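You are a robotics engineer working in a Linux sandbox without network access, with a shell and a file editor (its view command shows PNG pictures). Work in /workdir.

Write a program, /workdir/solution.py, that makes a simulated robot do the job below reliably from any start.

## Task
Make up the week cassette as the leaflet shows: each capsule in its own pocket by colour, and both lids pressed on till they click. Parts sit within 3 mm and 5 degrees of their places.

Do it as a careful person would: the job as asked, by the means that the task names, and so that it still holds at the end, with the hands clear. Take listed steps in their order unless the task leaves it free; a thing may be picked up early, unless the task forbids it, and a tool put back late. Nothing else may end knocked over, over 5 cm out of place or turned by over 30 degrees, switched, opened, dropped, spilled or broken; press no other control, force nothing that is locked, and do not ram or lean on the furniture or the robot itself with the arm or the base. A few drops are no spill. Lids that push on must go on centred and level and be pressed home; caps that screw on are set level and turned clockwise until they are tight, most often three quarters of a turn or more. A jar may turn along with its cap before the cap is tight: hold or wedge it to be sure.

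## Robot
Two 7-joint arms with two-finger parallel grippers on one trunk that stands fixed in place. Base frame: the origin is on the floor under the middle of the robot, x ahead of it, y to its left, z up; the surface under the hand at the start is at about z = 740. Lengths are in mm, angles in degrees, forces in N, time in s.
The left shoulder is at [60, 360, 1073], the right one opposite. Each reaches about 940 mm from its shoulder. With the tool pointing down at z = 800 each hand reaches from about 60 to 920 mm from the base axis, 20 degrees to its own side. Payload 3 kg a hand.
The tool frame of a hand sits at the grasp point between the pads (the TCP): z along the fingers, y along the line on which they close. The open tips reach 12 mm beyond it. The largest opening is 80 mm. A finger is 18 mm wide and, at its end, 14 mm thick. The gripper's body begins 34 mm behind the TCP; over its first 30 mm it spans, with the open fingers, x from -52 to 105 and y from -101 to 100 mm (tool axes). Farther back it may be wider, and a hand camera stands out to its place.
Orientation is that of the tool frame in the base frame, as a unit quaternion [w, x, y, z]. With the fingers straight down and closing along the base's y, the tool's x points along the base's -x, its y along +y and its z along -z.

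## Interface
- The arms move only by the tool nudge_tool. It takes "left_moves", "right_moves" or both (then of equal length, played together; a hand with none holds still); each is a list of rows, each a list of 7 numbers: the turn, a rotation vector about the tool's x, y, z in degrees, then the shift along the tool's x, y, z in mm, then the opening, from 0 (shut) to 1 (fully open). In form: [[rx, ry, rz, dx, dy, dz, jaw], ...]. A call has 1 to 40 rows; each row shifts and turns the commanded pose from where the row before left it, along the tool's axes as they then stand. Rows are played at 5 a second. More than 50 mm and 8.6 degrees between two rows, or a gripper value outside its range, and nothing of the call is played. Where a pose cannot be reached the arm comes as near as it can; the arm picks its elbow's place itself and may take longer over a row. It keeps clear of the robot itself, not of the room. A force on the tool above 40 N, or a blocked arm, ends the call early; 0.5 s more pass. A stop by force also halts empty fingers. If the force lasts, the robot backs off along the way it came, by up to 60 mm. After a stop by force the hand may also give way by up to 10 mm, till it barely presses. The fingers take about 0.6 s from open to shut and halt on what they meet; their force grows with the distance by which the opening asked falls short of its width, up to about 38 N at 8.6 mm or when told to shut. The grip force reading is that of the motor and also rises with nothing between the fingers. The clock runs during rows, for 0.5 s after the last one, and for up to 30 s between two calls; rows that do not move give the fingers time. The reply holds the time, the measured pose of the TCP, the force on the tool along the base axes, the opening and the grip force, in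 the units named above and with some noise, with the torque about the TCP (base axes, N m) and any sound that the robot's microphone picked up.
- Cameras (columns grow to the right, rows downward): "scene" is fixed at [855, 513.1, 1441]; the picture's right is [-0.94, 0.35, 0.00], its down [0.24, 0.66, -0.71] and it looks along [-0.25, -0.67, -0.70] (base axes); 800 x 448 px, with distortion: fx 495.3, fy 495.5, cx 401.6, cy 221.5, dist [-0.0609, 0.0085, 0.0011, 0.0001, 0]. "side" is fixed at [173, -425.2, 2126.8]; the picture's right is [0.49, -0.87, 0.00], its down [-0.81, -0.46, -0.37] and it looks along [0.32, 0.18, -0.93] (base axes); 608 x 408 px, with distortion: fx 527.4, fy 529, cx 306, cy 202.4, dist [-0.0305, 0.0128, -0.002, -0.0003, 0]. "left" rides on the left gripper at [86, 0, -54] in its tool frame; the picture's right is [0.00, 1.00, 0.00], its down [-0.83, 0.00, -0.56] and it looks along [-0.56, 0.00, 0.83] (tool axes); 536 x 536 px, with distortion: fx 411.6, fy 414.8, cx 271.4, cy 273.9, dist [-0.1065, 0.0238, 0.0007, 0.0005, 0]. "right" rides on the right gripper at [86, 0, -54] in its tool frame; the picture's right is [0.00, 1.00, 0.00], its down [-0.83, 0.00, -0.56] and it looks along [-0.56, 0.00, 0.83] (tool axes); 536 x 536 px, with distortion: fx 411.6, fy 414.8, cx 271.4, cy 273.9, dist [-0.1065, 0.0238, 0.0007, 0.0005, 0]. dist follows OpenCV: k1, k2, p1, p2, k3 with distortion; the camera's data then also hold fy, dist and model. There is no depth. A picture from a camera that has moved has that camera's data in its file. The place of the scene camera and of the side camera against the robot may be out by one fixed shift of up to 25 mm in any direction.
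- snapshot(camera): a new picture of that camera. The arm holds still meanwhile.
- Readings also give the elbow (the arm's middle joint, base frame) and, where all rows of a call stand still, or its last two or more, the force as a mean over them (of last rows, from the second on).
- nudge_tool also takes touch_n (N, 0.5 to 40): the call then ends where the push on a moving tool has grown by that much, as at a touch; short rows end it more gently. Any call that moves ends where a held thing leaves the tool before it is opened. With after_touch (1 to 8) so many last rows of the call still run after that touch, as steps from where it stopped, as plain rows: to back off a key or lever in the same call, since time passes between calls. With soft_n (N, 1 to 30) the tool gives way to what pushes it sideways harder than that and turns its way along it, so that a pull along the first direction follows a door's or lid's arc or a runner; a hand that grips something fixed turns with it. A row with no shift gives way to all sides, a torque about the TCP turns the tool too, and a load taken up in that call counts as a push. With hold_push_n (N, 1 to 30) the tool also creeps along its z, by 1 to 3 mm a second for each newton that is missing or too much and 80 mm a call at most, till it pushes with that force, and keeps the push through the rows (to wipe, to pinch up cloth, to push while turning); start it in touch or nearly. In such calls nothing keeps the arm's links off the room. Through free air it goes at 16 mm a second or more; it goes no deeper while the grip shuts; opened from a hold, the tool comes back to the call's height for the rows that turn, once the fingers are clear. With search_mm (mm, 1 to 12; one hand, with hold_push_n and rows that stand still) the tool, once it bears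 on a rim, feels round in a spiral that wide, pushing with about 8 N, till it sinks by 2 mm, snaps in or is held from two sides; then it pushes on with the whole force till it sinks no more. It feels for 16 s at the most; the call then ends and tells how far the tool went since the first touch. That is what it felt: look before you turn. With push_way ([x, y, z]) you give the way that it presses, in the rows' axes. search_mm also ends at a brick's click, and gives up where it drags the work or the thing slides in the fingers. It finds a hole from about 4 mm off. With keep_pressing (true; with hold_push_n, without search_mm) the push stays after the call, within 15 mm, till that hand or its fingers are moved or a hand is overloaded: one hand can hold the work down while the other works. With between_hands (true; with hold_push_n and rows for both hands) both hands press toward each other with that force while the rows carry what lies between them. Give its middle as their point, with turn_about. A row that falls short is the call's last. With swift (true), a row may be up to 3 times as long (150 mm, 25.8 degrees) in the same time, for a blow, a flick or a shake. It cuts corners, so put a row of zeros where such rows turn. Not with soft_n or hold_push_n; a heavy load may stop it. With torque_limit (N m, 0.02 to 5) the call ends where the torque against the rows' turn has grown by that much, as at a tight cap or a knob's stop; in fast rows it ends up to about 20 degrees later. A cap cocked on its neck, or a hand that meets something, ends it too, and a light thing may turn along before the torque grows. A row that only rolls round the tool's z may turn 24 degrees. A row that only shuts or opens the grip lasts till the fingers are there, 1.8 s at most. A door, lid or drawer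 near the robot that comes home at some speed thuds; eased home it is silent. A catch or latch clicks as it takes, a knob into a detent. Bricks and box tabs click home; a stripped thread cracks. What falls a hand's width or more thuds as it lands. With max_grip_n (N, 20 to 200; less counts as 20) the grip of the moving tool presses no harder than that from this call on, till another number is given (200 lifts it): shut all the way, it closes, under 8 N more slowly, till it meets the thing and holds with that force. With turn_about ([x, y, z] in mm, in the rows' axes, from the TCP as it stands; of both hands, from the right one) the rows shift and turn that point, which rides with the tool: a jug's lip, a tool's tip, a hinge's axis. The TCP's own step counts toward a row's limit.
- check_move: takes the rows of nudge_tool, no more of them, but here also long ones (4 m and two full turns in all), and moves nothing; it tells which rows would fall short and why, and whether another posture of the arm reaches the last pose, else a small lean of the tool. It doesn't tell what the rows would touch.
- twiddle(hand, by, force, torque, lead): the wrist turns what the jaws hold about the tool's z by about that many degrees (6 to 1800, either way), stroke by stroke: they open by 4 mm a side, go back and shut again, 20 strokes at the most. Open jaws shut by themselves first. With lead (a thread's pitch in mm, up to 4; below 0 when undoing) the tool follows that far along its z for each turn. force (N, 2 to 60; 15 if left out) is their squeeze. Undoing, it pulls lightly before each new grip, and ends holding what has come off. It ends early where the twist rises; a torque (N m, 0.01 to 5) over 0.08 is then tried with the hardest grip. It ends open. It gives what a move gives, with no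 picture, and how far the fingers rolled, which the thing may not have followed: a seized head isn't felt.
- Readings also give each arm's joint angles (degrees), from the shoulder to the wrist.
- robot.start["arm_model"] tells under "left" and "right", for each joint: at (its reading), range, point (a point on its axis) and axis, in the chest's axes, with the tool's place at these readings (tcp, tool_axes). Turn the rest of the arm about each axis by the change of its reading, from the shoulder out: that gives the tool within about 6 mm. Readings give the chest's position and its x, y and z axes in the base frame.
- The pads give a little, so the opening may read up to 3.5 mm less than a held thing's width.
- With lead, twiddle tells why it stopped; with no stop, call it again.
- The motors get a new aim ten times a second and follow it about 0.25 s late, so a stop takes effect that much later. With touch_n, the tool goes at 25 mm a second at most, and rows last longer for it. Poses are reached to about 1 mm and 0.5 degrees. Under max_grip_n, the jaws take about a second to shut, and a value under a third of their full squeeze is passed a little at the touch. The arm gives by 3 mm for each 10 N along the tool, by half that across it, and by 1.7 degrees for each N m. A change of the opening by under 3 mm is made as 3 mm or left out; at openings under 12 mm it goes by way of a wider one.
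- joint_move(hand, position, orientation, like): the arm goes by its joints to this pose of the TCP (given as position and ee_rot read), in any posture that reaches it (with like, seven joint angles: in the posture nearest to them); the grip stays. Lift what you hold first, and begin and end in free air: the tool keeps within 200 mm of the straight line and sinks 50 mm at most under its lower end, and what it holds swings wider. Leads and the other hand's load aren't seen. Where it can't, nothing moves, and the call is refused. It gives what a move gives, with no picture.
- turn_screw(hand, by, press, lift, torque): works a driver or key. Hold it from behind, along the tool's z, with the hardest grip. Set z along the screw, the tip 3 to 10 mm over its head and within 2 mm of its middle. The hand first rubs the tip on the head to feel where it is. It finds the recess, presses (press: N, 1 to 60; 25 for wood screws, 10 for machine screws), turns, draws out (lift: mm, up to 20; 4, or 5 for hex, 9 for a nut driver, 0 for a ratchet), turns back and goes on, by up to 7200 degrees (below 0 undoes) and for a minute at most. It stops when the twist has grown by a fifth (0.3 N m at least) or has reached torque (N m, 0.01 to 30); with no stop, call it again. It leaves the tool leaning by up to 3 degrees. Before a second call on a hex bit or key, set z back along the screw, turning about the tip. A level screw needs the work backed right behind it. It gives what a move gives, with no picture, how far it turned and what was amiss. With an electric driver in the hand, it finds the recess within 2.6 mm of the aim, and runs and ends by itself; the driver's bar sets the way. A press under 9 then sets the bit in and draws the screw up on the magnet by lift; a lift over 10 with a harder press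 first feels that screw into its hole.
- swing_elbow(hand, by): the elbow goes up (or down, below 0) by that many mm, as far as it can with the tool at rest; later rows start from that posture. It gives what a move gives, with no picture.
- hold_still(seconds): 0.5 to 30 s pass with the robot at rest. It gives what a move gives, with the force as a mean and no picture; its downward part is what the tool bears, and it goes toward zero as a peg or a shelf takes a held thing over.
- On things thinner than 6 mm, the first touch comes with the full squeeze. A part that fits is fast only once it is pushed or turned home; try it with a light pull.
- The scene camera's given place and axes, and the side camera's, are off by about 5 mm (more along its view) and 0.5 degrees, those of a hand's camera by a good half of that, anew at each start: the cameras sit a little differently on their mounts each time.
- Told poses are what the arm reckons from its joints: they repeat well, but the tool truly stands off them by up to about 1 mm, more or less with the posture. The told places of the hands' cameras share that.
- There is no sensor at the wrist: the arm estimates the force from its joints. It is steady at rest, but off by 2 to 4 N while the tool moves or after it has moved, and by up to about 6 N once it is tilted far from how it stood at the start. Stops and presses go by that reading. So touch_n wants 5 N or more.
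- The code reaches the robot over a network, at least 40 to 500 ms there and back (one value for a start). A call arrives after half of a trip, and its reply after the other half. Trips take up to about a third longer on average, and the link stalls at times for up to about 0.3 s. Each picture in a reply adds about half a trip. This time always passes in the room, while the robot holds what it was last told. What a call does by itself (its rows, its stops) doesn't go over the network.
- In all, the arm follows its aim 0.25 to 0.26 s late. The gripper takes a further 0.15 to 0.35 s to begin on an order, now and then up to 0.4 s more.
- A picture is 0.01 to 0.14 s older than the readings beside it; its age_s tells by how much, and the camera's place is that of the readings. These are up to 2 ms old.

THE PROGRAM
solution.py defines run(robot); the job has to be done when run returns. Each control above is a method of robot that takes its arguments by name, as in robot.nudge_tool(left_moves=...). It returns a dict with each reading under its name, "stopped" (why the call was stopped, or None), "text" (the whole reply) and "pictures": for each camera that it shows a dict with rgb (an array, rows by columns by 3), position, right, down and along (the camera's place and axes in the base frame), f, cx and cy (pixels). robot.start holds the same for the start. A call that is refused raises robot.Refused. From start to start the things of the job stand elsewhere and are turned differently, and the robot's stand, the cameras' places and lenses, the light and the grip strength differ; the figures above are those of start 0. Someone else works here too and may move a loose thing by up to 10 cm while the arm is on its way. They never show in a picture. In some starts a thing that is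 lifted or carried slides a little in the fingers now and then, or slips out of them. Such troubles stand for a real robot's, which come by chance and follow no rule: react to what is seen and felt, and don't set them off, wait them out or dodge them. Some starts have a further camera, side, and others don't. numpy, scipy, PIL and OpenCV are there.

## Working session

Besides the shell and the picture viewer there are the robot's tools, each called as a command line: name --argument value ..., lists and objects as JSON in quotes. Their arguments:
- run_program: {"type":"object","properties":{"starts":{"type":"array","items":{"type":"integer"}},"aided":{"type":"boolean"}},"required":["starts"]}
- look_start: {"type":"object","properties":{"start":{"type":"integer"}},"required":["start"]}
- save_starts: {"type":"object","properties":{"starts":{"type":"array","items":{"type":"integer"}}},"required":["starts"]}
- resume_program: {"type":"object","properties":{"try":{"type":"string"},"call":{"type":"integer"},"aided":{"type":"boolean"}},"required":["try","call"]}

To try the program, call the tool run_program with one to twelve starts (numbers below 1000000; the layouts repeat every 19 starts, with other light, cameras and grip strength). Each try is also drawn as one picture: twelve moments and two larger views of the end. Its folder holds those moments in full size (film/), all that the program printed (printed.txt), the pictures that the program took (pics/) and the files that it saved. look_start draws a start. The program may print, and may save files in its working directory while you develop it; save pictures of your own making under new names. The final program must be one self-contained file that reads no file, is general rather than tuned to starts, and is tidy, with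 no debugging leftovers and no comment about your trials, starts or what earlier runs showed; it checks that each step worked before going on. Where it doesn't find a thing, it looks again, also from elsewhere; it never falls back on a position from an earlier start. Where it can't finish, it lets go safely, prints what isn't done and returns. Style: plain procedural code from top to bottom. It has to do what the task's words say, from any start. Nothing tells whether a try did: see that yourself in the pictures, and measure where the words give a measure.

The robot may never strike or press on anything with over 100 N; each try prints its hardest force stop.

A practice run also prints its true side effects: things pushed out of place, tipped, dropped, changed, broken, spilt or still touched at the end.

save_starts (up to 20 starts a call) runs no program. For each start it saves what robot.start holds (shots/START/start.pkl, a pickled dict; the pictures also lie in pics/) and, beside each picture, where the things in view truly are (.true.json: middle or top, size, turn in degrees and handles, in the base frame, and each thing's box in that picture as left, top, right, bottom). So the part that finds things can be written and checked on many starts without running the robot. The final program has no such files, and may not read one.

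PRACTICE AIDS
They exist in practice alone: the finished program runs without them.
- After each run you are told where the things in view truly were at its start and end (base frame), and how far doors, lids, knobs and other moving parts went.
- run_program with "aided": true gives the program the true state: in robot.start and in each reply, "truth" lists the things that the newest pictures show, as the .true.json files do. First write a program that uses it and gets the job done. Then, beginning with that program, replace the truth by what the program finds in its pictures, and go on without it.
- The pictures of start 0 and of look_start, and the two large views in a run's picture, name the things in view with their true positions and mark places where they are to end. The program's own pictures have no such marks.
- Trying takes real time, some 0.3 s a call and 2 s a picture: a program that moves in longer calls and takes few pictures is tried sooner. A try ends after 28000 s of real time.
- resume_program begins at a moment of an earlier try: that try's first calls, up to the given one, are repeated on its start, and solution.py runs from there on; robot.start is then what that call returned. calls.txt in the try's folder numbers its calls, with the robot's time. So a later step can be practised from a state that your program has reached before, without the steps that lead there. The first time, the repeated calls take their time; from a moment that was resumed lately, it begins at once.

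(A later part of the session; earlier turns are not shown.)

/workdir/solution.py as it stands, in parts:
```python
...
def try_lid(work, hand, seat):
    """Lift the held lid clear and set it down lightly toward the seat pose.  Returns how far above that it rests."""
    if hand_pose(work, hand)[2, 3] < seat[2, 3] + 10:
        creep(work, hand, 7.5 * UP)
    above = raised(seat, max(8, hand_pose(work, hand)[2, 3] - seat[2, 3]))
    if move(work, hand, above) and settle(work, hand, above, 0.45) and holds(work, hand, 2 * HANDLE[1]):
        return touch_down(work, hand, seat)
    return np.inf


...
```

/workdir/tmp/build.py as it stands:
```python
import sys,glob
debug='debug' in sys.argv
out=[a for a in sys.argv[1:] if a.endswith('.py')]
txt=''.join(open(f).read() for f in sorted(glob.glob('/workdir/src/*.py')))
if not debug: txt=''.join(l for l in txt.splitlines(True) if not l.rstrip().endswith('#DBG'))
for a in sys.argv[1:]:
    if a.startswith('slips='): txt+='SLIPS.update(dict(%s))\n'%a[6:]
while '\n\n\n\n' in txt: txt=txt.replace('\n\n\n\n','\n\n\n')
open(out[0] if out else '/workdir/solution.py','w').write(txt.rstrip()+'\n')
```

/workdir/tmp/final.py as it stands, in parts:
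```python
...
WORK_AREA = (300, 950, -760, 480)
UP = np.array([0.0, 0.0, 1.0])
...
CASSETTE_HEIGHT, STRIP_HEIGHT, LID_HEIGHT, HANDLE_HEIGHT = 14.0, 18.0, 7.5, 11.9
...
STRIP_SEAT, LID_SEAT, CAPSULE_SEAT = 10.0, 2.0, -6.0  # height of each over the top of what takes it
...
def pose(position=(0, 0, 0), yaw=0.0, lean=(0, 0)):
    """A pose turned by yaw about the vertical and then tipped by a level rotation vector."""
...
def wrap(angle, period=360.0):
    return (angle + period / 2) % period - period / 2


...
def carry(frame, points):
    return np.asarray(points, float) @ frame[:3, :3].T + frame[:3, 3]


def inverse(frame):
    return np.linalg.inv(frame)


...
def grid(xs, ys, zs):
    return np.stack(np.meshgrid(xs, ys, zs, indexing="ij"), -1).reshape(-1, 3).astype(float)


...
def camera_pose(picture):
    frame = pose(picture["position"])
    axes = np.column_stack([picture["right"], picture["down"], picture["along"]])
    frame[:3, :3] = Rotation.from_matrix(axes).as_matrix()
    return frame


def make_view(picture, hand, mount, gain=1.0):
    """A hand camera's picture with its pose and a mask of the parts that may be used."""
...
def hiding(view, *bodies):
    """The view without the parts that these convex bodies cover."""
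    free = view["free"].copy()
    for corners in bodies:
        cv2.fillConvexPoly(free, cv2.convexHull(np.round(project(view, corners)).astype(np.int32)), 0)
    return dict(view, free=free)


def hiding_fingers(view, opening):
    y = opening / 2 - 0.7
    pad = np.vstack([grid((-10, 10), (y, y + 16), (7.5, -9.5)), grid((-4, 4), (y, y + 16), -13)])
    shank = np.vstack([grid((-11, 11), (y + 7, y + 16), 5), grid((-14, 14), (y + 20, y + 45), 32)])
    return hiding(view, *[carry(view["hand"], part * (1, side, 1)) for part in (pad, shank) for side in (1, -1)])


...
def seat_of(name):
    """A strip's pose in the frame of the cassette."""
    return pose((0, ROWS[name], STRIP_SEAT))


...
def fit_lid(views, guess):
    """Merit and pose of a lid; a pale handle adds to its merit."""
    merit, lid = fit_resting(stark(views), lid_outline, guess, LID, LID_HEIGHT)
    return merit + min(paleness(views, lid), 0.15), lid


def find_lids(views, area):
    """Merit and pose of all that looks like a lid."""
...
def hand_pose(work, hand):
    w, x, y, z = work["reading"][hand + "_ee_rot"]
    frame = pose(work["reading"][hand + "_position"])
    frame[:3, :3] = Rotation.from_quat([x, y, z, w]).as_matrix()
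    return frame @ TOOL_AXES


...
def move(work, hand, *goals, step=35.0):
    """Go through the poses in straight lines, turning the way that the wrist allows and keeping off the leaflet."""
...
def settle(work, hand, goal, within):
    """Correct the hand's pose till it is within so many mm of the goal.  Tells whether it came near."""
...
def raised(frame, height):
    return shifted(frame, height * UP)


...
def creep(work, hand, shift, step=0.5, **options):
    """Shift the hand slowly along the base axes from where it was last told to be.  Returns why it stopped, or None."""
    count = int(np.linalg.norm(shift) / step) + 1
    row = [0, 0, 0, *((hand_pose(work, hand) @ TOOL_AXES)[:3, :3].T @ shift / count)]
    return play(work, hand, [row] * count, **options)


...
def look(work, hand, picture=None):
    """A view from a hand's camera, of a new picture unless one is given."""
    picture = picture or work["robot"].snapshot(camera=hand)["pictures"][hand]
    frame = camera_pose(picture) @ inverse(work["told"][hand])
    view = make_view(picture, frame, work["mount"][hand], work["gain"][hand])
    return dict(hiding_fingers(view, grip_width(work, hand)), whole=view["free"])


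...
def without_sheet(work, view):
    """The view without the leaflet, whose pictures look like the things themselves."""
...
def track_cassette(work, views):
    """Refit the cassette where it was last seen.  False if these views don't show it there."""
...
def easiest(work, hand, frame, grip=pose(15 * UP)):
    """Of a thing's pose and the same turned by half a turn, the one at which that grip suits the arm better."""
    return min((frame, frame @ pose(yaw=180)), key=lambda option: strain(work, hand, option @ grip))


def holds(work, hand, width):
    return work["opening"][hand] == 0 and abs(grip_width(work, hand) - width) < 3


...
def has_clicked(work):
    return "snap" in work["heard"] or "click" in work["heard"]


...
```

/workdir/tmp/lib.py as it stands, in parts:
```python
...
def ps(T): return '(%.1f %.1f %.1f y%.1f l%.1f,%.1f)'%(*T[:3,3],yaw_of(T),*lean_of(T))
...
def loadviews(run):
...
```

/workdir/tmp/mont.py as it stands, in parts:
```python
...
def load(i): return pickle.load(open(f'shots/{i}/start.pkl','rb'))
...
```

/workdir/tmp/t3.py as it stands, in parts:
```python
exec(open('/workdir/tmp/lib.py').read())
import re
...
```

```bash
cd /workdir; cat > tmp/drv_jolt.py <<'E'
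def CAPS(work):
    T = work['reading'].get('truth') or []; c = [t for t in T if 'cassette' in t['name'] and 'leaflet' not in t['name']]
    if not c: return {}
    F = pose(c[0]['centre'], c[0]['yaw']); out = {}
    for t in T:
        p = carry(inverse(F), t['centre'])
        if 'capsule' in t['name'] and abs(p[1]) < 40: out[('M' if p[1] > 0 else 'E') + str(int(round(p[0] / 22)) + 3)] = int(t['yaw'])
    return out
def DIFF(a, b): return [int(abs(wrap(b[k] - a[k], 180))) for k in a if k in b and abs(wrap(b[k] - a[k], 180)) > 0]
def drive(work, hand):
    name = 'evening'; work['opening'][hand] = 0
    held = pose((0, 0, -15.5))
    target = inverse(work["cassette"]) @ easiest(work, hand, work["cassette"] @ raised(seat_of(name), LID_SEAT))
    view = look(work, hand); track_cassette(work, [hiding(view, carry(view["hand"] @ held, grid((-18, 18), (-7, 7), (0, HANDLE_HEIGHT))))])
    seat = work["cassette"] @ target @ inverse(held)
    move(work, hand, raised(seat, 24), raised(seat, 12))
    rng = np.random.default_rng(1)
    for i in range(90):
        style = 'ABC'[i % 3]
        s = seat @ pose((rng.uniform(-.7, 1.5), rng.uniform(-.5, .5), 0))
        above = raised(s, 8); move(work, hand, above); settle(work, hand, above, 0.45)
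        if not holds(work, hand, 12) or has_clicked(work): LOG('END', work['heard']); return
        c0 = CAPS(work); trace = []
        if style == 'A':
            creep(work, hand, (s[2, 3] - 5 - hand_pose(work, hand)[2, 3]) * UP, 0.6, touch_n=7)
        elif style == 'B':
            creep(work, hand, (s[2, 3] - 1.5 - hand_pose(work, hand)[2, 3]) * UP, 0.6)
        else:
            creep(work, hand, (s[2, 3] - 1.5 - hand_pose(work, hand)[2, 3]) * UP, 0.2)
        z = hand_pose(work, hand)[2, 3] - s[2, 3]; f = work['reading'][hand + '_force']; c1 = CAPS(work)
        creep(work, hand, 9 * UP); c2 = CAPS(work)
        LOG('X', style, round(z, 1), f, 'down', DIFF(c0, c1), 'up', DIFF(c1, c2), len(c1))
E
python3 tmp/dev.py 056_start131 114 tmp/drv_jolt.py
```

```text
resume 056_start131 call 520 hand right
```

resume_program --try "056_start131" --call 520 --aided true

```text
start 131: the program ran to its end; ended at 2339 s after 572 calls; force stops 0; side effects: week lid evening is still touched; picture: runs/057_start131/film.png
truly, at the start (base frame, mm): week cassette middle [708.0, -140.0, 747.0], turned -179.0 degrees; morning strip middle [510.0, -499.0, 749.0], turned 101.0 degrees; moringa capsule middle [603.0, 177.0, 749.0], turned 97.0 degrees; beetroot capsule middle [742.0, 165.0, 749.0], turned 4.0 degrees; moringa capsule middle [476.0, 78.0, 745.0], turned -145.0 degrees; beetroot capsule middle [739.0, 134.0, 749.0], turned 9.0 degrees; moringa capsule middle [595.0, 48.0, 749.0], turned -55.0 degrees; calcium capsule middle [802.0, 162.0, 749.0], turned -10.0 degrees; calcium capsule middle [799.0, 112.0, 749.0], turned 4.0 degrees; evening strip middle [692.0, -415.0, 753.0], turned -93.0 degrees; black seed capsule middle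 [665.0, 260.0, 749.0], turned 18.0 degrees; calcium capsule middle [804.0, 212.0, 749.0], turned -3.0 degrees; black seed capsule middle [682.0, 167.0, 749.0], turned -10.0 degrees; beetroot capsule middle [722.0, 235.0, 749.0], turned -58.0 degrees; black seed capsule middle [679.0, 117.0, 749.0], turned -10.0 degrees; moringa capsule middle [565.0, 268.0, 746.0], turned -145.0 degrees
truly, at the end (base frame, mm): week cassette middle [706.0, -141.0, 747.0], turned -179.0 degrees; morning strip middle [711.0, -171.0, 755.0], turned -179.0 degrees; moringa capsule middle [774.0, -169.0, 758.0], turned 92.0 degrees; beetroot capsule middle [708.0, -172.0, 758.0], turned -88.0 degrees; moringa capsule middle [730.0, -170.0, 758.0], turned -89.0 degrees; beetroot capsule middle [706.0, -110.0, 758.0], turned -89.0 degrees; moringa capsule middle [686.0, -172.0, 758.0], turned -87.0 degrees; calcium capsule middle [642.0, -171.0, 758.0], turned -89.0 degrees; calcium capsule middle [750.0, -111.0, 758.0], turned -89.0 degrees; evening strip middle [710.0, -111.0, 755.0], turned -179.0 degrees; black seed capsule middle [640.0, -111.0, 758.0], turned -89.0 degrees; calcium capsule middle [664.0, -171.0, 758.0], turned -89.0 degrees; black seed capsule middle [684.0, -110.0, 758.0], turned -89.0 degrees; beetroot capsule middle [751.0, -171.0, 758.0], turned -88.0 degrees; black seed capsule middle [728.0, -109.0, 758.0], turned -89.0 degrees; moringa capsule middle [662.0, -112.0, 758.0], turned 91.0 degrees
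```

```bash
cd /workdir; cp tmp/final_v14.py solution.py; d=$(ls -d runs/*_start131 | tail -1); echo $d; grep -c "^X" $d/log.txt; grep -E "END|heard" $d/log.txt; for s in A B C; do echo "$s: n $(grep -c "^X $s" $d/log.txt)"; grep "^X $s" $d/log.txt | grep -v "down \[\] up \[\]" | cut -c1-110; done; grep "^X" $d/log.txt | head -6
```

```text
runs/057_start131
90
A: n 30
X A -2.1 [0.5, 0.0, 6.3] down [1, 1, 1, 1] up [] 13
X A -1.9 [-0.5, -0.9, 1.4] down [1] up [] 13
X A -2.3 [-1.7, -1.4, 5.0] down [1] up [1] 13
X A -1.9 [-0.2, -0.8, 1.9] down [1, 1] up [1] 13
X A -2.2 [-0.4, -0.6, 5.2] down [1] up [1] 13
X A -2.1 [-3.5, -1.7, 5.2] down [] up [1, 1] 13
X A -1.8 [0.3, -0.3, 1.6] down [1, 1] up [] 13
X A -1.9 [-0.1, -0.2, 1.2] down [1, 1, 1] up [] 13
X A -2.1 [-0.1, -0.3, 6.0] down [1] up [1, 1] 13
X A -2.0 [1.0, -0.4, 0.8] down [1, 1, 1, 1] up [] 13
X A -1.9 [0.5, -0.4, 1.5] down [1, 1] up [] 13
X A -2.1 [-0.7, -0.8, 1.6] down [1, 1, 1] up [] 13
X A -2.1 [1.6, 0.0, 1.5] down [1] up [] 13
X A -2.0 [-0.4, -0.6, 1.4] down [1, 1] up [] 13
X A -2.0 [0.6, 0.0, 0.5] down [1, 1] up [] 13
X A -1.8 [-0.3, -1.2, 1.9] down [1, 1] up [] 13
X A -1.9 [0.3, 0.1, 1.6] down [1, 1] up [] 13
B: n 30
X B -2.0 [-0.8, 0.1, 2.2] down [1] up [] 13
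X B -1.6 [-0.2, 0.2, 0.9] down [1, 1, 1, 1] up [1] 13
X B -1.8 [0.6, -0.3, -0.1] down [1] up [] 13
X B -1.4 [-1.1, -0.7, 0.9] down [1, 1] up [] 13
X B -1.6 [-0.3, 0.1, 1.8] down [1, 1, 1] up [] 13
X B -2.1 [0.8, -0.7, 0.3] down [1] up [] 13
X B -1.7 [-0.4, -0.6, 0.0] down [1, 1, 1, 1] up [] 13
X B -1.8 [0.0, -0.4, 1.0] down [1, 1] up [] 13
X B -1.9 [-1.0, 0.0, -0.2] down [1, 1, 1] up [] 13
X B -1.7 [1.7, 0.4, 0.4] down [1, 1] up [] 13
X B -1.7 [0.3, -0.6, 0.9] down [1, 1, 1, 1] up [] 13
X B -2.1 [0.1, -0.7, 3.9] down [1, 1, 1, 1] up [] 13
X B -1.4 [0.9, 0.0, 1.4] down [1, 1, 1] up [] 13
X B -1.6 [-0.1, 0.0, -0.2] down [1] up [] 13
X B -1.5 [-0.1, 0.4, -0.5] down [1] up [] 13
X B -1.3 [-0.5, 0.2, 1.4] down [1] up [1] 13
X B -2.0 [-0.6, -0.5, 0.5] down [] up [1] 13
X B -1.9 [-0.9, -0.2, 1.2] down [1, 1] up [] 13
X B -0.9 [-0.7, -0.5, 0.2] down [1] up [] 13
X B -1.0 [0.8, -0.5, 1.1] down [1] up [] 13
C: n 30
X C -1.6 [-1.2, -0.4, 0.5] down [1, 1] up [] 13
X C -1.9 [0.0, -1.3, 1.9] down [1, 1] up [] 13
X C -1.7 [0.1, -0.9, 2.0] down [1, 1, 1] up [] 13
X C -1.5 [-0.5, -1.3, 1.3] down [1, 1] up [] 13
X C -0.8 [-0.5, 0.2, 0.2] down [1] up [] 13
X C -1.7 [-0.5, 0.0, 1.2] down [1, 1, 1, 1] up [] 13
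X C -1.8 [-0.7, -1.0, 0.3] down [1, 1, 1] up [] 13
X C -1.9 [-0.8, -0.7, 0.7] down [1, 1, 1, 1, 1] up [] 13
X C -1.9 [-0.4, -0.1, 0.8] down [1, 1] up [] 13
X C -1.6 [0.0, -0.5, -0.1] down [1, 1] up [] 13
X C -2.0 [-0.3, -0.3, 0.4] down [1, 1] up [] 13
X C -1.0 [0.1, -0.3, 1.1] down [1, 1, 1] up [] 13
X C -1.8 [0.1, -0.3, 0.9] down [1] up [] 13
X C -1.8 [0.7, -0.5, 2.1] down [1, 1] up [] 13
X C -1.9 [0.0, -0.3, 1.9] down [1] up [] 13
X C -1.8 [0.9, 0.1, 2.0] down [1, 1, 1, 1] up [] 13
X C -1.3 [-0.1, -0.6, 0.8] down [1] up [] 13
X C -1.8 [-3.2, -0.7, 1.0] down [1, 1, 1, 1] up [1, 1] 13
X A -2.1 [0.5, 0.0, 6.3] down [1, 1, 1, 1] up [] 13
X B -2.0 [-0.8, 0.1, 2.2] down [1] up [] 13
X C -1.1 [-0.4, 0.1, 1.1] down [] up [] 13
X A -1.9 [-1.2, -1.1, 2.5] down [] up [] 13
X B -1.8 [-0.3, 0.3, 1.6] down [] up [] 13
X C -1.6 [-0.8, -1.1, -0.2] down [] up [] 13
```

```bash
cd /workdir; python3 - <<'E'
s=open('tmp/drv_jolt.py').read()
s=s.replace("def drive(work, hand):\n    name = 'evening'; work['opening'][hand] = 0","def drive(work, hand):\n    name = 'evening' if work['closed'] else 'morning'; work['opening'][hand] = 0; z0 = None")
s=s.replace("s[2, 3] - 1.5 - hand","s[2, 3] + z0 - 1.2 - hand").replace("for i in range(90)","for i in range(75)")
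s=s.replace("s = seat @ pose((rng.uniform(-.7, 1.5), rng.uniform(-.5, .5), 0))","off = (rng.uniform(-1, 2), rng.uniform(-.8, .8), 0) if i else (0.6, 0, 0); s = seat @ pose(off)")
s=s.replace("        creep(work, hand, 9 * UP)","        if style == 'A': z0 = z if z0 is None else min(z0, z)\n        creep(work, hand, 9 * UP)")
s=s.replace("LOG('X', style,","LOG('X', style, np.round(off[:2], 1),").replace("180)) > 0]","180)) > 1]")
open('tmp/drv_jolt.py','w').write(s)
E
for r in 042_start118 042_start113 037_start87; do echo $r; grep -B2 -A1 "strip under lid" runs/$r/log.txt | grep -E "held|lowered" | cut -c1-150; done
```

```text
042_start118
   #157 held (-0.2 0.0 -15.6 y0.0 l0.0,0.2) 0.99 (0.3 0.4 -18.3 y-0.5 l0.3,-1.6) 0.76
   #162 held (0.3 0.0 -15.6 y0.0 l0.0,0.0) 0.96 (-1.9 0.6 -14.0 y0.4 l0.4,-0.3) 0.98
042_start113
   #156 held (2.9 0.0 -14.6 y0.0 l0.0,-0.1) 0.95 (2.8 0.6 -15.4 y-0.6 l0.4,-1.5) 0.68
   #161 held (4.4 0.0 -14.4 y-0.2 l-0.0,-0.4) 0.92 (4.1 0.4 -14.4 y-0.8 l0.3,0.4) 0.88
037_start87
   #193 held (6.4 0.0 -15.2 y0.0 l0.0,0.0) 1.0 (6.5 -0.0 -15.1 y-0.2 l0.1,0.2) 1.0
   #198 held (6.6 0.0 -15.2 y0.0 l0.0,0.0) 1.0 (6.5 -0.2 -17.1 y-0.8 l-0.1,-4.4) 0.88
```

```bash
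cd /workdir; sed -n '/#157 held/,$p' runs/042_start118/log.txt | grep -E "^lowered|^pressed|strip under" | cut -c1-150; python3 tmp/dev.py 042_start118 157 tmp/drv_jolt.py
```

```text
strip under lid (-0.5 -0.1 0.3 y0.1 l-0.0,-0.0) 
lowered (0.6 0.1 1.7 y-0.2 l0.1,-0.1) [-0.6, -0.2, 0.4] 
lowered (0.7 0.1 1.4 y-0.2 l0.2,-0.1) [0.6, 0.4, 0.0] JOLT M0:1>5 JOLT E3:0>2 JOLT E1:1>-2 JOLT M1:-1>1 JOLT M4:-2>5
pressed 17.1 5.2 [-9.0, -5.2, 27.1] 
strip under lid (-0.5 0.3 -0.1 y-0.0 l-0.0,-0.0) 
lowered (-0.0 -0.1 0.6 y0.1 l0.0,-0.2) [-0.6, -0.6, 0.7] 
pressed 19.0 4.5 [-10.4, -3.0, 28.5] 
resume 042_start118 call 628 hand right
```

resume_program --try "042_start118" --call 628 --aided true

```text
start 118: the program ran to its end; ended at 2036 s after 456 calls; force stops 0; side effects: week lid evening is still touched; picture: runs/058_start118/film.png
truly, at the start (base frame, mm): week cassette middle [656.0, -113.0, 747.0], turned 163.0 degrees; morning strip middle [561.0, -366.0, 753.0], turned -92.0 degrees; moringa capsule middle [456.0, 232.0, 745.0], turned 48.0 degrees; beetroot capsule middle [707.0, 206.0, 749.0], turned 7.0 degrees; moringa capsule middle [500.0, 144.0, 745.0], turned 148.0 degrees; beetroot capsule middle [706.0, 156.0, 749.0], turned 7.0 degrees; moringa capsule middle [498.0, 67.0, 745.0], turned -4.0 degrees; calcium capsule middle [785.0, 202.0, 749.0], turned 31.0 degrees; calcium capsule middle [773.0, 118.0, 749.0], turned -45.0 degrees; evening strip middle [629.0, -368.0, 753.0], turned -92.0 degrees; black seed capsule middle [647.0, 290.0, 749.0], turned 56.0 degrees; calcium capsule middle [739.0, 292.0, 749.0], turned -86.0 degrees; black seed capsule middle [669.0, 194.0, 749.0], turned 133.0 degrees; beetroot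 capsule middle [707.0, 256.0, 749.0], turned -7.0 degrees; black seed capsule middle [646.0, 156.0, 749.0], turned -7.0 degrees; moringa capsule middle [497.0, 284.0, 745.0], turned 59.0 degrees
truly, at the end (base frame, mm): week cassette middle [657.0, -114.0, 747.0], turned 162.0 degrees; morning strip middle [652.0, -143.0, 755.0], turned 162.0 degrees; moringa capsule middle [710.0, -161.0, 758.0], turned 72.0 degrees; beetroot capsule middle [648.0, -143.0, 758.0], turned -108.0 degrees; moringa capsule middle [668.0, -149.0, 758.0], turned 72.0 degrees; beetroot capsule middle [666.0, -85.0, 758.0], turned -108.0 degrees; moringa capsule middle [624.0, -72.0, 758.0], turned -107.0 degrees; calcium capsule middle [707.0, -99.0, 758.0], turned -107.0 degrees; calcium capsule middle [585.0, -121.0, 758.0], turned -108.0 degrees; evening strip middle [669.0, -87.0, 755.0], turned 162.0 degrees; black seed capsule middle [603.0, -66.0, 758.0], turned 72.0 degrees; calcium capsule middle [606.0, -128.0, 758.0], turned -107.0 degrees; black seed capsule middle [728.0, -104.0, 758.0], turned 71.0 degrees; beetroot capsule middle [690.0, -155.0, 758.0], turned -108.0 degrees; black seed capsule middle [645.0, -79.0, 758.0], turned -108.0 degrees; moringa capsule middle [627.0, -135.0, 758.0], turned 72.0 degrees
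```

```bash
cd /workdir; cp tmp/final_v14.py solution.py; d=$(ls -d runs/*_start118 | tail -1); echo $d; grep -E "END|heard" $d/log.txt; for s in A B C; do echo "$s: n $(grep -c "^X $s" $d/log.txt)"; grep "^X $s" $d/log.txt | grep -v "down \[\] up \[\]" | cut -c1-110; done; grep "^X" $d/log.txt | head -9
```

```text
runs/058_start118
A: n 25
X A [-0.5  0.8] 2.2 [-0.4, 0.1, 0.5] down [3] up [] 13
B: n 25
X B [1.9 0.4] 2.5 [-2.8, 0.4, 3.6] down [2] up [] 13
X B [1.9 0.4] 1.7 [-1.6, 0.5, 4.3] down [2] up [] 13
C: n 25
X A [0.6 0. ] 2.1 [-0.2, 0.7, 0.9] down [] up [] 13
X B [0.5 0.7] 2.2 [-1.4, 0.7, 3.0] down [] up [] 13
X C [-0.6  0.7] 2.2 [-0.4, 0.4, 1.8] down [] up [] 13
X A [-0.1 -0.1] 2.4 [-0.9, 0.2, 0.4] down [] up [] 13
X B [ 1.5 -0.1] 2.2 [-3.0, -0.3, 4.1] down [] up [] 13
X C [ 0.6 -0.8] 2.1 [-0.4, 0.2, 0.5] down [] up [] 13
X A [1.3 0.1] 2.1 [-0.4, -0.2, -0.7] down [] up [] 13
X B [-0.   0.5] 2.3 [-0.4, -0.7, 2.3] down [] up [] 13
X C [-0.1 -0.1] 2.2 [-1.5, -0.8, 4.5] down [] up [] 13
```

```bash
cd /workdir; ls -d runs/031*; tail -32 runs/031*/solution.py | cut -c1-220; grep -c . runs/031*/log.txt; head -3 runs/031*/calls.txt; grep -i "jolt" runs/031*/log.txt | cut -c1-170 | head -12
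```

```text
runs/031_start53
        if 'capsule' in t['name'] and abs(p[1]) < 40: out[('M' if p[1] > 0 else 'E') + str(int(round(p[0] / 22)) + 3)] = int(wrap(t['yaw'] - c[0]['yaw'] - 90, 180))  #DBG
    old = DBS.get('caps', {}); DBS['caps'] = out  #DBG
    return ' '.join('JOLT %s:%d>%d' % (k, old[k], v) for k, v in out.items() if k in old and abs(v - old[k]) > 1)  #DBG


def run(robot):
    work = dict(robot=robot, reading=robot.start, busy='right', opening={h: robot.start[h + '_width'] for h in SIDES}, capsules=[], misses=[], doubts=[], closed=set(), heard='',
                shoulder={h: np.array([60., 360. * SIDES[h], 1073.]) for h in SIDES},
                plan={'morning': 'green red green red green white white'.split(), 'evening': 'black white black red black green black'.split()})
    work.update({'cassette':np.array([[0.834625373637332, 0.5508180150292329, 0.0, 695.1592266168497], [-0.5508180150292329, 0.834625373637332, -0.0, -75.46147830582001], [-0.0, 0.0, 1.0000000000000002, 754.7156004260189
    HOOK(work)
    drive(work, 'right')

def ease_on(work, hand, seat):
    for rep in range(10):
        step = (1.3, 0.5)[rep % 2]; out = []
        for x in (1.9, 0.5, -0.9, 0):
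            above = seat @ pose((x, 0, 8))
            if hand_pose(work, hand)[2, 3] < above[2, 3] - 1:
                creep(work, hand, (above[2, 3] - hand_pose(work, hand)[2, 3]) * UP)
            up = JOLT(work)
            move(work, hand, above); settle(work, hand, above, 0.45)
            st = creep(work, hand, -13 * UP, step, touch_n=7)
            e = (inverse(seat) @ hand_pose(work, hand))[:3, 3]
            out.append('%s(%.1f %.1f %.1f)%s%s' % ('UP' + up if up else '', *e, '' if st else '!', JOLT(work)))
            if has_clicked(work): LOG('SW', step, *out, 'CLICK'); return True
        LOG('SW', step, *out)
    return True

def drive(work, hand):
    LOG('=== lids')
    for name in ROWS: LOG('closed', close_strip(work, name))
185
1 3.3 s nudge_tool
2 4.8 s nudge_tool
3 5.6 s nudge_tool
SW 1.3 (1.6 -0.2 1.0) (0.4 -0.9 0.8) (-0.9 0.1 1.0)JOLT M3:0>-2 JOLT M0:-1>2 JOLT M6:-1>3 (-0.8 -0.6 0.9)
SW 1.3 (1.5 0.5 0.7)JOLT M0:1>-1 UPJOLT M3:-2>0(0.3 -0.6 0.9) (-0.4 0.1 0.8) (-0.4 0.1 0.8)
SW 1.3 (1.3 -0.3 0.6) (0.3 -0.6 0.7) (-2.0 -0.0 2.8) (-0.3 -0.5 0.6)JOLT M2:2>0
SW 1.3 (1.0 0.0 0.0)JOLT E5:1>-1 UPJOLT E3:-1>1(0.6 0.1 0.1) (-0.4 -0.9 0.1)JOLT E4:-1>1 (-0.3 -0.1 0.0)
SW 0.5 (2.3 -0.3 1.8)JOLT E5:0>3 JOLT E1:0>-2 JOLT E2:0>-2 JOLT E4:0>3 (0.6 -0.6 -0.3) (-0.4 -0.8 -0.1)JOLT E5:2>0 JOLT E0:1>-2 JOLT E2:-1>3 JOLT E4:3>0 (0.1 -0.3 -0.1)
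SW 1.3 (1.3 -0.1 -0.5)JOLT E4:0>-3 UPJOLT E4:-3>0(0.6 -0.3 -0.6) (-0.6 -0.3 -0.5) (-0.2 -0.0 -0.5)
```

```bash
cd /workdir; sed -n '/=== lids/,$p' runs/024_start53/log.txt | grep -E "held|under|lowered" | cut -c1-140 | head -6; python3 - <<'E'
s=open('/workdir/tmp/drv_jolt.py').read()
a=s.index("        if style == 'A':\n"); b=s.index("        z = hand_pose")
s=s[:a]+"""        if style == 'A':
            creep(work, hand, (s[2, 3] - 5 - hand_pose(work, hand)[2, 3]) * UP, 0.6, touch_n=7)
        else:
            for _ in range(3):
                if creep(work, hand, -7.9 * UP, 0.2, touch_n=7 if style == 'B' else 5): break
"""+s[b:]
s=s.replace("range(75)","range(150)").replace("above = raised(s, 8)","above = raised(s, 8 if style == 'A' or z0 is None else z0 + 3.2)").replace("creep(work, hand, 9 * UP)","creep(work, hand, 7.5 * UP)")
s=s.replace("s = seat @ pose(off)","s = seat @ pose(off, rng.uniform(-.3, .3), rng.uniform(-.5, .5, 2))")
open('/workdir/tmp/drv_jolt.py','w').write(s)
E
cat > tmp/jx.sh <<'E'
cd /workdir; cp tmp/final_v14.py solution.py; d=$(ls -d runs/*_start$1 | tail -1); echo $d; grep -E "END|heard" $d/log.txt
for s in A B C; do echo "$s: n $(grep -c "^X $s" $d/log.txt) mean z $(grep "^X $s" $d/log.txt | sed -E 's/^[^]]*\] //' | awk '{s+=$1}END{print s/NR}')"; grep "^X $s" $d/log.txt | grep -v "down \[\] up \[\]" | sed -E 's/^[^]]*\] //; s/ \[[^]]*\] down/ down/; s/ 1[0-9]$//' | tr '\n' ';'; echo; done
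E
```

```text
   #103 held (5.5 0.0 -15.0 y0.0 l0.0,-0.3) 0.95 (5.0 -0.3 -14.4 y0.1 l-0.2,-0.7) 0.95
   #104 held (5.5 0.0 -15.0 y0.0 l0.0,-0.3) 0.98 (4.8 0.3 -15.5 y-0.3 l0.1,-3.8) 0.95
   #105 held (5.5 0.0 -15.0 y0.0 l0.0,-0.3) 1.0 (5.4 0.2 -15.4 y0.0 l0.1,-2.2) 0.96
strip under lid (0.3 0.0 0.1 y0.1 l-0.0,-0.0) 0.85
lowered (0.3 -0.4 0.8 y0.3 l-0.1,-0.3) [0.0, -0.8, 4.3] None
   #108 held (4.7 0.0 -15.2 y0.0 l0.0,-0.1) 0.97 (4.2 -0.3 -14.3 y-0.1 l-0.1,-0.5) 0.96
```

```bash
cd /workdir; sed -i 's/held = pose((0, 0, -15.5))/held = pose((5.4, 0, -15.0))/' tmp/drv_jolt.py; python3 tmp/dev.py 024_start53 105 tmp/drv_jolt.py; grep -c "'gain'" solution.py
```

```text
resume 024_start53 call 431 hand right
2
```

resume_program --try "024_start53" --call 431 --aided true

```text
start 53: the program ran to its end; ended at 2789 s after 897 calls; force stops 0; side effects: week lid morning is still touched; picture: runs/059_start53/film.png
truly, at the start (base frame, mm): week cassette middle [695.0, -74.0, 747.0], turned -34.0 degrees; morning strip middle [598.0, -330.0, 753.0], turned -97.0 degrees; moringa capsule middle [607.0, 222.0, 749.0], turned -126.0 degrees; beetroot capsule middle [760.0, 219.0, 749.0], turned 6.0 degrees; moringa capsule middle [605.0, 137.0, 749.0], turned -30.0 degrees; beetroot capsule middle [759.0, 169.0, 749.0], turned 6.0 degrees; moringa capsule middle [552.0, 101.0, 745.0], turned 127.0 degrees; calcium capsule middle [820.0, 218.0, 749.0], turned -8.0 degrees; calcium capsule middle [811.0, 141.0, 749.0], turned -100.0 degrees; evening strip middle [666.0, -339.0, 753.0], turned -97.0 degrees; black seed capsule middle [701.0, 270.0, 749.0], turned -8.0 degrees; calcium capsule middle [831.0, 257.0, 749.0], turned 36.0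 degrees; black seed capsule middle [700.0, 220.0, 749.0], turned -8.0 degrees; beetroot capsule middle [755.0, 246.0, 749.0], turned -168.0 degrees; black seed capsule middle [699.0, 170.0, 749.0], turned -8.0 degrees; moringa capsule middle [553.0, 235.0, 745.0], turned -63.0 degrees
truly, at the end (base frame, mm): week cassette middle [695.0, -75.0, 747.0], turned -34.0 degrees; morning strip middle [708.0, -47.0, 755.0], turned -34.0 degrees; moringa capsule middle [714.0, -124.0, 758.0], turned -123.0 degrees; beetroot capsule middle [711.0, -49.0, 758.0], turned -122.0 degrees; moringa capsule middle [730.0, -60.0, 758.0], turned -123.0 degrees; beetroot capsule middle [674.0, -25.0, 758.0], turned -124.0 degrees; moringa capsule middle [656.0, -14.0, 758.0], turned 56.0 degrees; calcium capsule middle [748.0, -74.0, 758.0], turned -124.0 degrees; calcium capsule middle [642.0, -76.0, 758.0], turned -123.0 degrees; evening strip middle [675.0, -97.0, 755.0], turned -33.0 degrees; black seed capsule middle [624.0, -62.0, 758.0], turned -124.0 degrees; calcium capsule middle [766.0, -87.0, 758.0], turned -124.0 degrees; black seed capsule middle [660.0, -86.0, 758.0], turned -123.0 degrees; beetroot capsule middle [679.0, -99.0, 758.0], turned 56.0 degrees; black seed capsule middle [697.0, -112.0, 758.0], turned -124.0 degrees; moringa capsule middle [692.0, -38.0, 758.0], turned -124.0 degrees
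```

```bash
bash /workdir/tmp/jx.sh 53
```

```text
runs/059_start53
A: n 50 mean z -0.636
-0.6 down [4, 4] up [];-1.1 down [2, 3] up [];
B: n 50 mean z -0.85
0.2 down [2, 2, 2, 5] up [];-0.4 down [2, 4] up [];
C: n 50 mean z -0.892
-0.5 down [4, 4] up [];
```

```bash
cd /workdir; cat > tmp/m131.py <<'E'
exec(open('/workdir/tmp/lib.py').read())
import json,glob
st=loadviews('056_start131')[105]['state']
def V(k):
    f=glob.glob('/workdir/runs/044_start131/pics/%03d_*.png'%k)[0]; hand=f.split('_')[-1][:-4]
    p=json.load(open(f[:-3]+'json')); p['rgb']=cv2.imread(f)[...,::-1]
    fr=camera_pose(p)@inverse(st['told'][hand]); return hiding_fingers(make_view(p,fr,st['mount'][hand],st['gain'][hand]),44 if k>533 or k==501 else 80)
lids=[pose((762,-423,751.5),87),pose((832.5,-423.5,751.5),87)]
for k in (501,534,536,538,579,584):
    v=V(k); H=v['hand']; print(k,'hand',ps(H),'guess',[ps(H@pose((45,a,-100)))[:22] for a in (40,-40)])
    for l in lids:
        m,f=max((fit_lid([v],raised(l,h)) for h in (0,-9,9)),key=merit_of); print('     ',round(m,2),ps(f))
ks=sorted(int(f.split('/')[-1][:3]) for f in glob.glob('/workdir/runs/044_start131/pics/*.png'))
for k0 in (5,506,551):
    i=ks.index(k0); views=[without_sheet(st,V(k)) for k in ks[i:i+9]]
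    print('survey',k0,[('%.2f'%m,ps(l)) for m,l in find_lids(views,WORK_AREA)])
E
python3 tmp/m131.py 2>&1 | cut -c1-420
```

```text
501 hand (644.2 -109.0 873.1 y-12.6 l0.1,-0.1) guess ['(697.0 -79.5 773.3 y-1', '(679.6 -157.6 773.0 y-']
      -1.0 (762.0 -423.0 751.5 y87.0 l0.0,0.0)
      -0.34 (823.3 -414.5 746.3 y84.8 l1.3,-1.5)
534 hand (722.8 -467.1 849.3 y87.4 l0.1,0.1) guess ['(684.7 -420.2 749.4 y8', '(764.7 -423.9 749.2 y8']
      1.1 (763.1 -420.0 749.4 y87.2 l0.5,-0.7)
      1.09 (836.5 -422.4 747.3 y87.7 l1.0,-1.0)
536 hand (759.3 -445.5 817.8 y87.3 l0.1,0.1) guess ['(721.2 -398.6 718.0 y8', '(801.1 -402.3 717.8 y8']
      0.68 (762.3 -424.2 761.3 y86.6 l-4.5,2.4)
      1.1 (834.4 -424.1 749.4 y87.7 l0.9,-0.3)
538 hand (680.6 -108.5 880.2 y0.5 l-0.1,-0.2) guess ['(725.6 -68.3 780.2 y0.', '(726.3 -148.3 780.4 y0']
      -1.0 (762.0 -423.0 751.5 y87.0 l0.0,0.0)
      -1.0 (832.5 -423.5 751.5 y87.0 l0.0,0.0)
579 hand (791.9 -470.1 847.2 y85.7 l0.1,-0.1) guess ['(755.6 -422.1 747.1 y8', '(835.4 -428.1 747.3 y8']
      0.62 (762.5 -425.7 763.5 y87.3 l-5.0,-8.2)
      1.1 (833.3 -423.0 748.7 y87.3 l0.6,-1.1)
584 hand (746.5 -453.1 853.0 y86.1 l0.2,-0.2) guess ['(710.0 -405.3 753.0 y8', '(789.8 -410.7 753.3 y8']
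      0.65 (760.6 -428.9 759.5 y87.3 l4.4,1.4)
      1.01 (836.6 -421.5 745.7 y87.1 l0.1,-1.6)
survey 5 [('0.84', '(764.0 -425.5 750.9 y87.1 l0.4,4.4)'), ('0.47', '(711.6 -197.8 755.4 y167.1 l1.6,-0.1)')]
survey 506 [('0.83', '(764.1 -425.5 750.7 y87.2 l0.5,3.9)'), ('0.51', '(726.9 -67.6 779.6 y0.1 l8.8,3.3)')]
survey 551 [('1.03', '(836.5 -426.0 747.7 y86.7 l-0.4,0.4)'), ('0.86', '(710.0 -406.3 753.4 y86.1 l0.3,1.4)'), ('0.62', '(676.2 -535.7 764.5 y175.7 l13.3,4.1)')]
```

```bash
cd /workdir; sed -n '1,/^lids=/p' tmp/m131.py > tmp/m131b.py; cat >> tmp/m131b.py <<'E'
a,b=V(534),V(536)
for g in (pose((764.7,-423.9,749.2),87.4),pose((764.1,-425.5,750.7),87.2),pose((764.3,-425.0,750.2),87.3)):
    R=[fit_lid([a],raised(g,h)) for h in (0,-9,9)]; print([('%.2f'%m,ps(f)) for m,f in R])
    m,f=fit_lid([a,b],g); print('   two views from the guess: %.2f'%m,ps(f))
w=pose((759.9,-433.5,772.8),87.3); print('one view at the raised pose',round(fit_lid([a],w)[0],2),ps(fit_lid([a],w)[1])); print('two views from it',[('%.2f'%m,ps(f)) for m,f in [fit_lid([a,b],w@pose((x,0,0))) for x in (0,5,-5)]])
E
python3 tmp/m131b.py | cut -c1-260; sed -n '/^def fit_resting/,/^def find_strip/p' src/e_search.py
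```

```text
[('1.05', '(762.9 -422.0 749.8 y87.4 l1.2,-0.5)'), ('0.74', '(762.7 -430.5 748.8 y87.2 l0.6,-1.0)'), ('0.92', '(760.0 -433.9 772.8 y88.8 l4.1,27.5)')]
   two views from the guess: 0.75 (763.1 -423.8 748.9 y87.1 l0.4,-1.2)
[('0.91', '(763.2 -422.2 748.8 y87.0 l-0.4,-0.9)'), ('0.74', '(762.7 -430.6 748.9 y87.2 l0.6,-0.9)'), ('1.04', '(763.5 -420.2 750.0 y87.1 l0.3,3.7)')]
   two views from the guess: 0.77 (763.0 -423.8 749.1 y87.1 l0.2,-1.3)
[('0.91', '(763.2 -422.2 748.8 y86.9 l-0.4,-0.9)'), ('0.75', '(762.7 -430.6 748.8 y87.2 l0.6,-1.0)'), ('0.92', '(760.0 -433.9 772.9 y88.8 l4.1,27.5)')]
   two views from the guess: 0.75 (763.0 -424.7 749.0 y87.3 l0.8,-1.3)
one view at the raised pose -0.22 (760.7 -428.6 771.3 y88.0 l3.1,26.7)
two views from it [('0.71', '(760.2 -431.6 772.9 y86.4 l0.1,28.8)'), ('0.70', '(759.6 -435.7 780.3 y87.9 l4.6,3.7)'), ('0.78', '(760.2 -436.8 772.0 y87.0 l1.3,27.7)')]
def fit_resting(views, outline, guess, half, height):
    """Fit a strip or lid that looks like a level guess, be it flat or leaning on something.  Returns merit and pose."""
    views = [view for view in views if is_free(view, project(view, carry(guess, grid((-40, 0, 40), 0, 0)))).any()]
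    best = (0.0, guess)
    for lean in [(roll, tip) for roll in (0, 12, -12, 24, -24) for tip in (0, 5, -5) if views]:
        sight = min((view["camera"][:3, 3] - guess[:3, 3] for view in views), key=np.linalg.norm)
        tipped = guess @ pose(lean=lean)
        for lift in np.array(FLOORS) + sunk(tipped, half, height):
            if abs(lift) < 9 and best[0] < 0.85:
                start = shifted(tipped, sight * lift / sight[2])
                frame, share, _ = fit_outline(views, outline, start, (3, 3, 2, 4, 2, 3), (4, 2, 1.2, 1))
                merit = share - 0.03 * max(0, sunk(frame, half, height) - 1) - np.linalg.norm(lean_of(frame)) / 400
                best = max(best, (merit, frame), key=merit_of)
    return best


def merit_of(fit):
    return fit[0]


def fit_strip(views, guess):
    return fit_resting(views, strip_outline, guess, STRIP, STRIP_HEIGHT)


def find_strip(views, area, name):
```

```bash
cd /workdir; cp tmp/final_v14.py solution.py; cmp solution.py runs/044_start141/solution.py && echo final
```

```text
final
```

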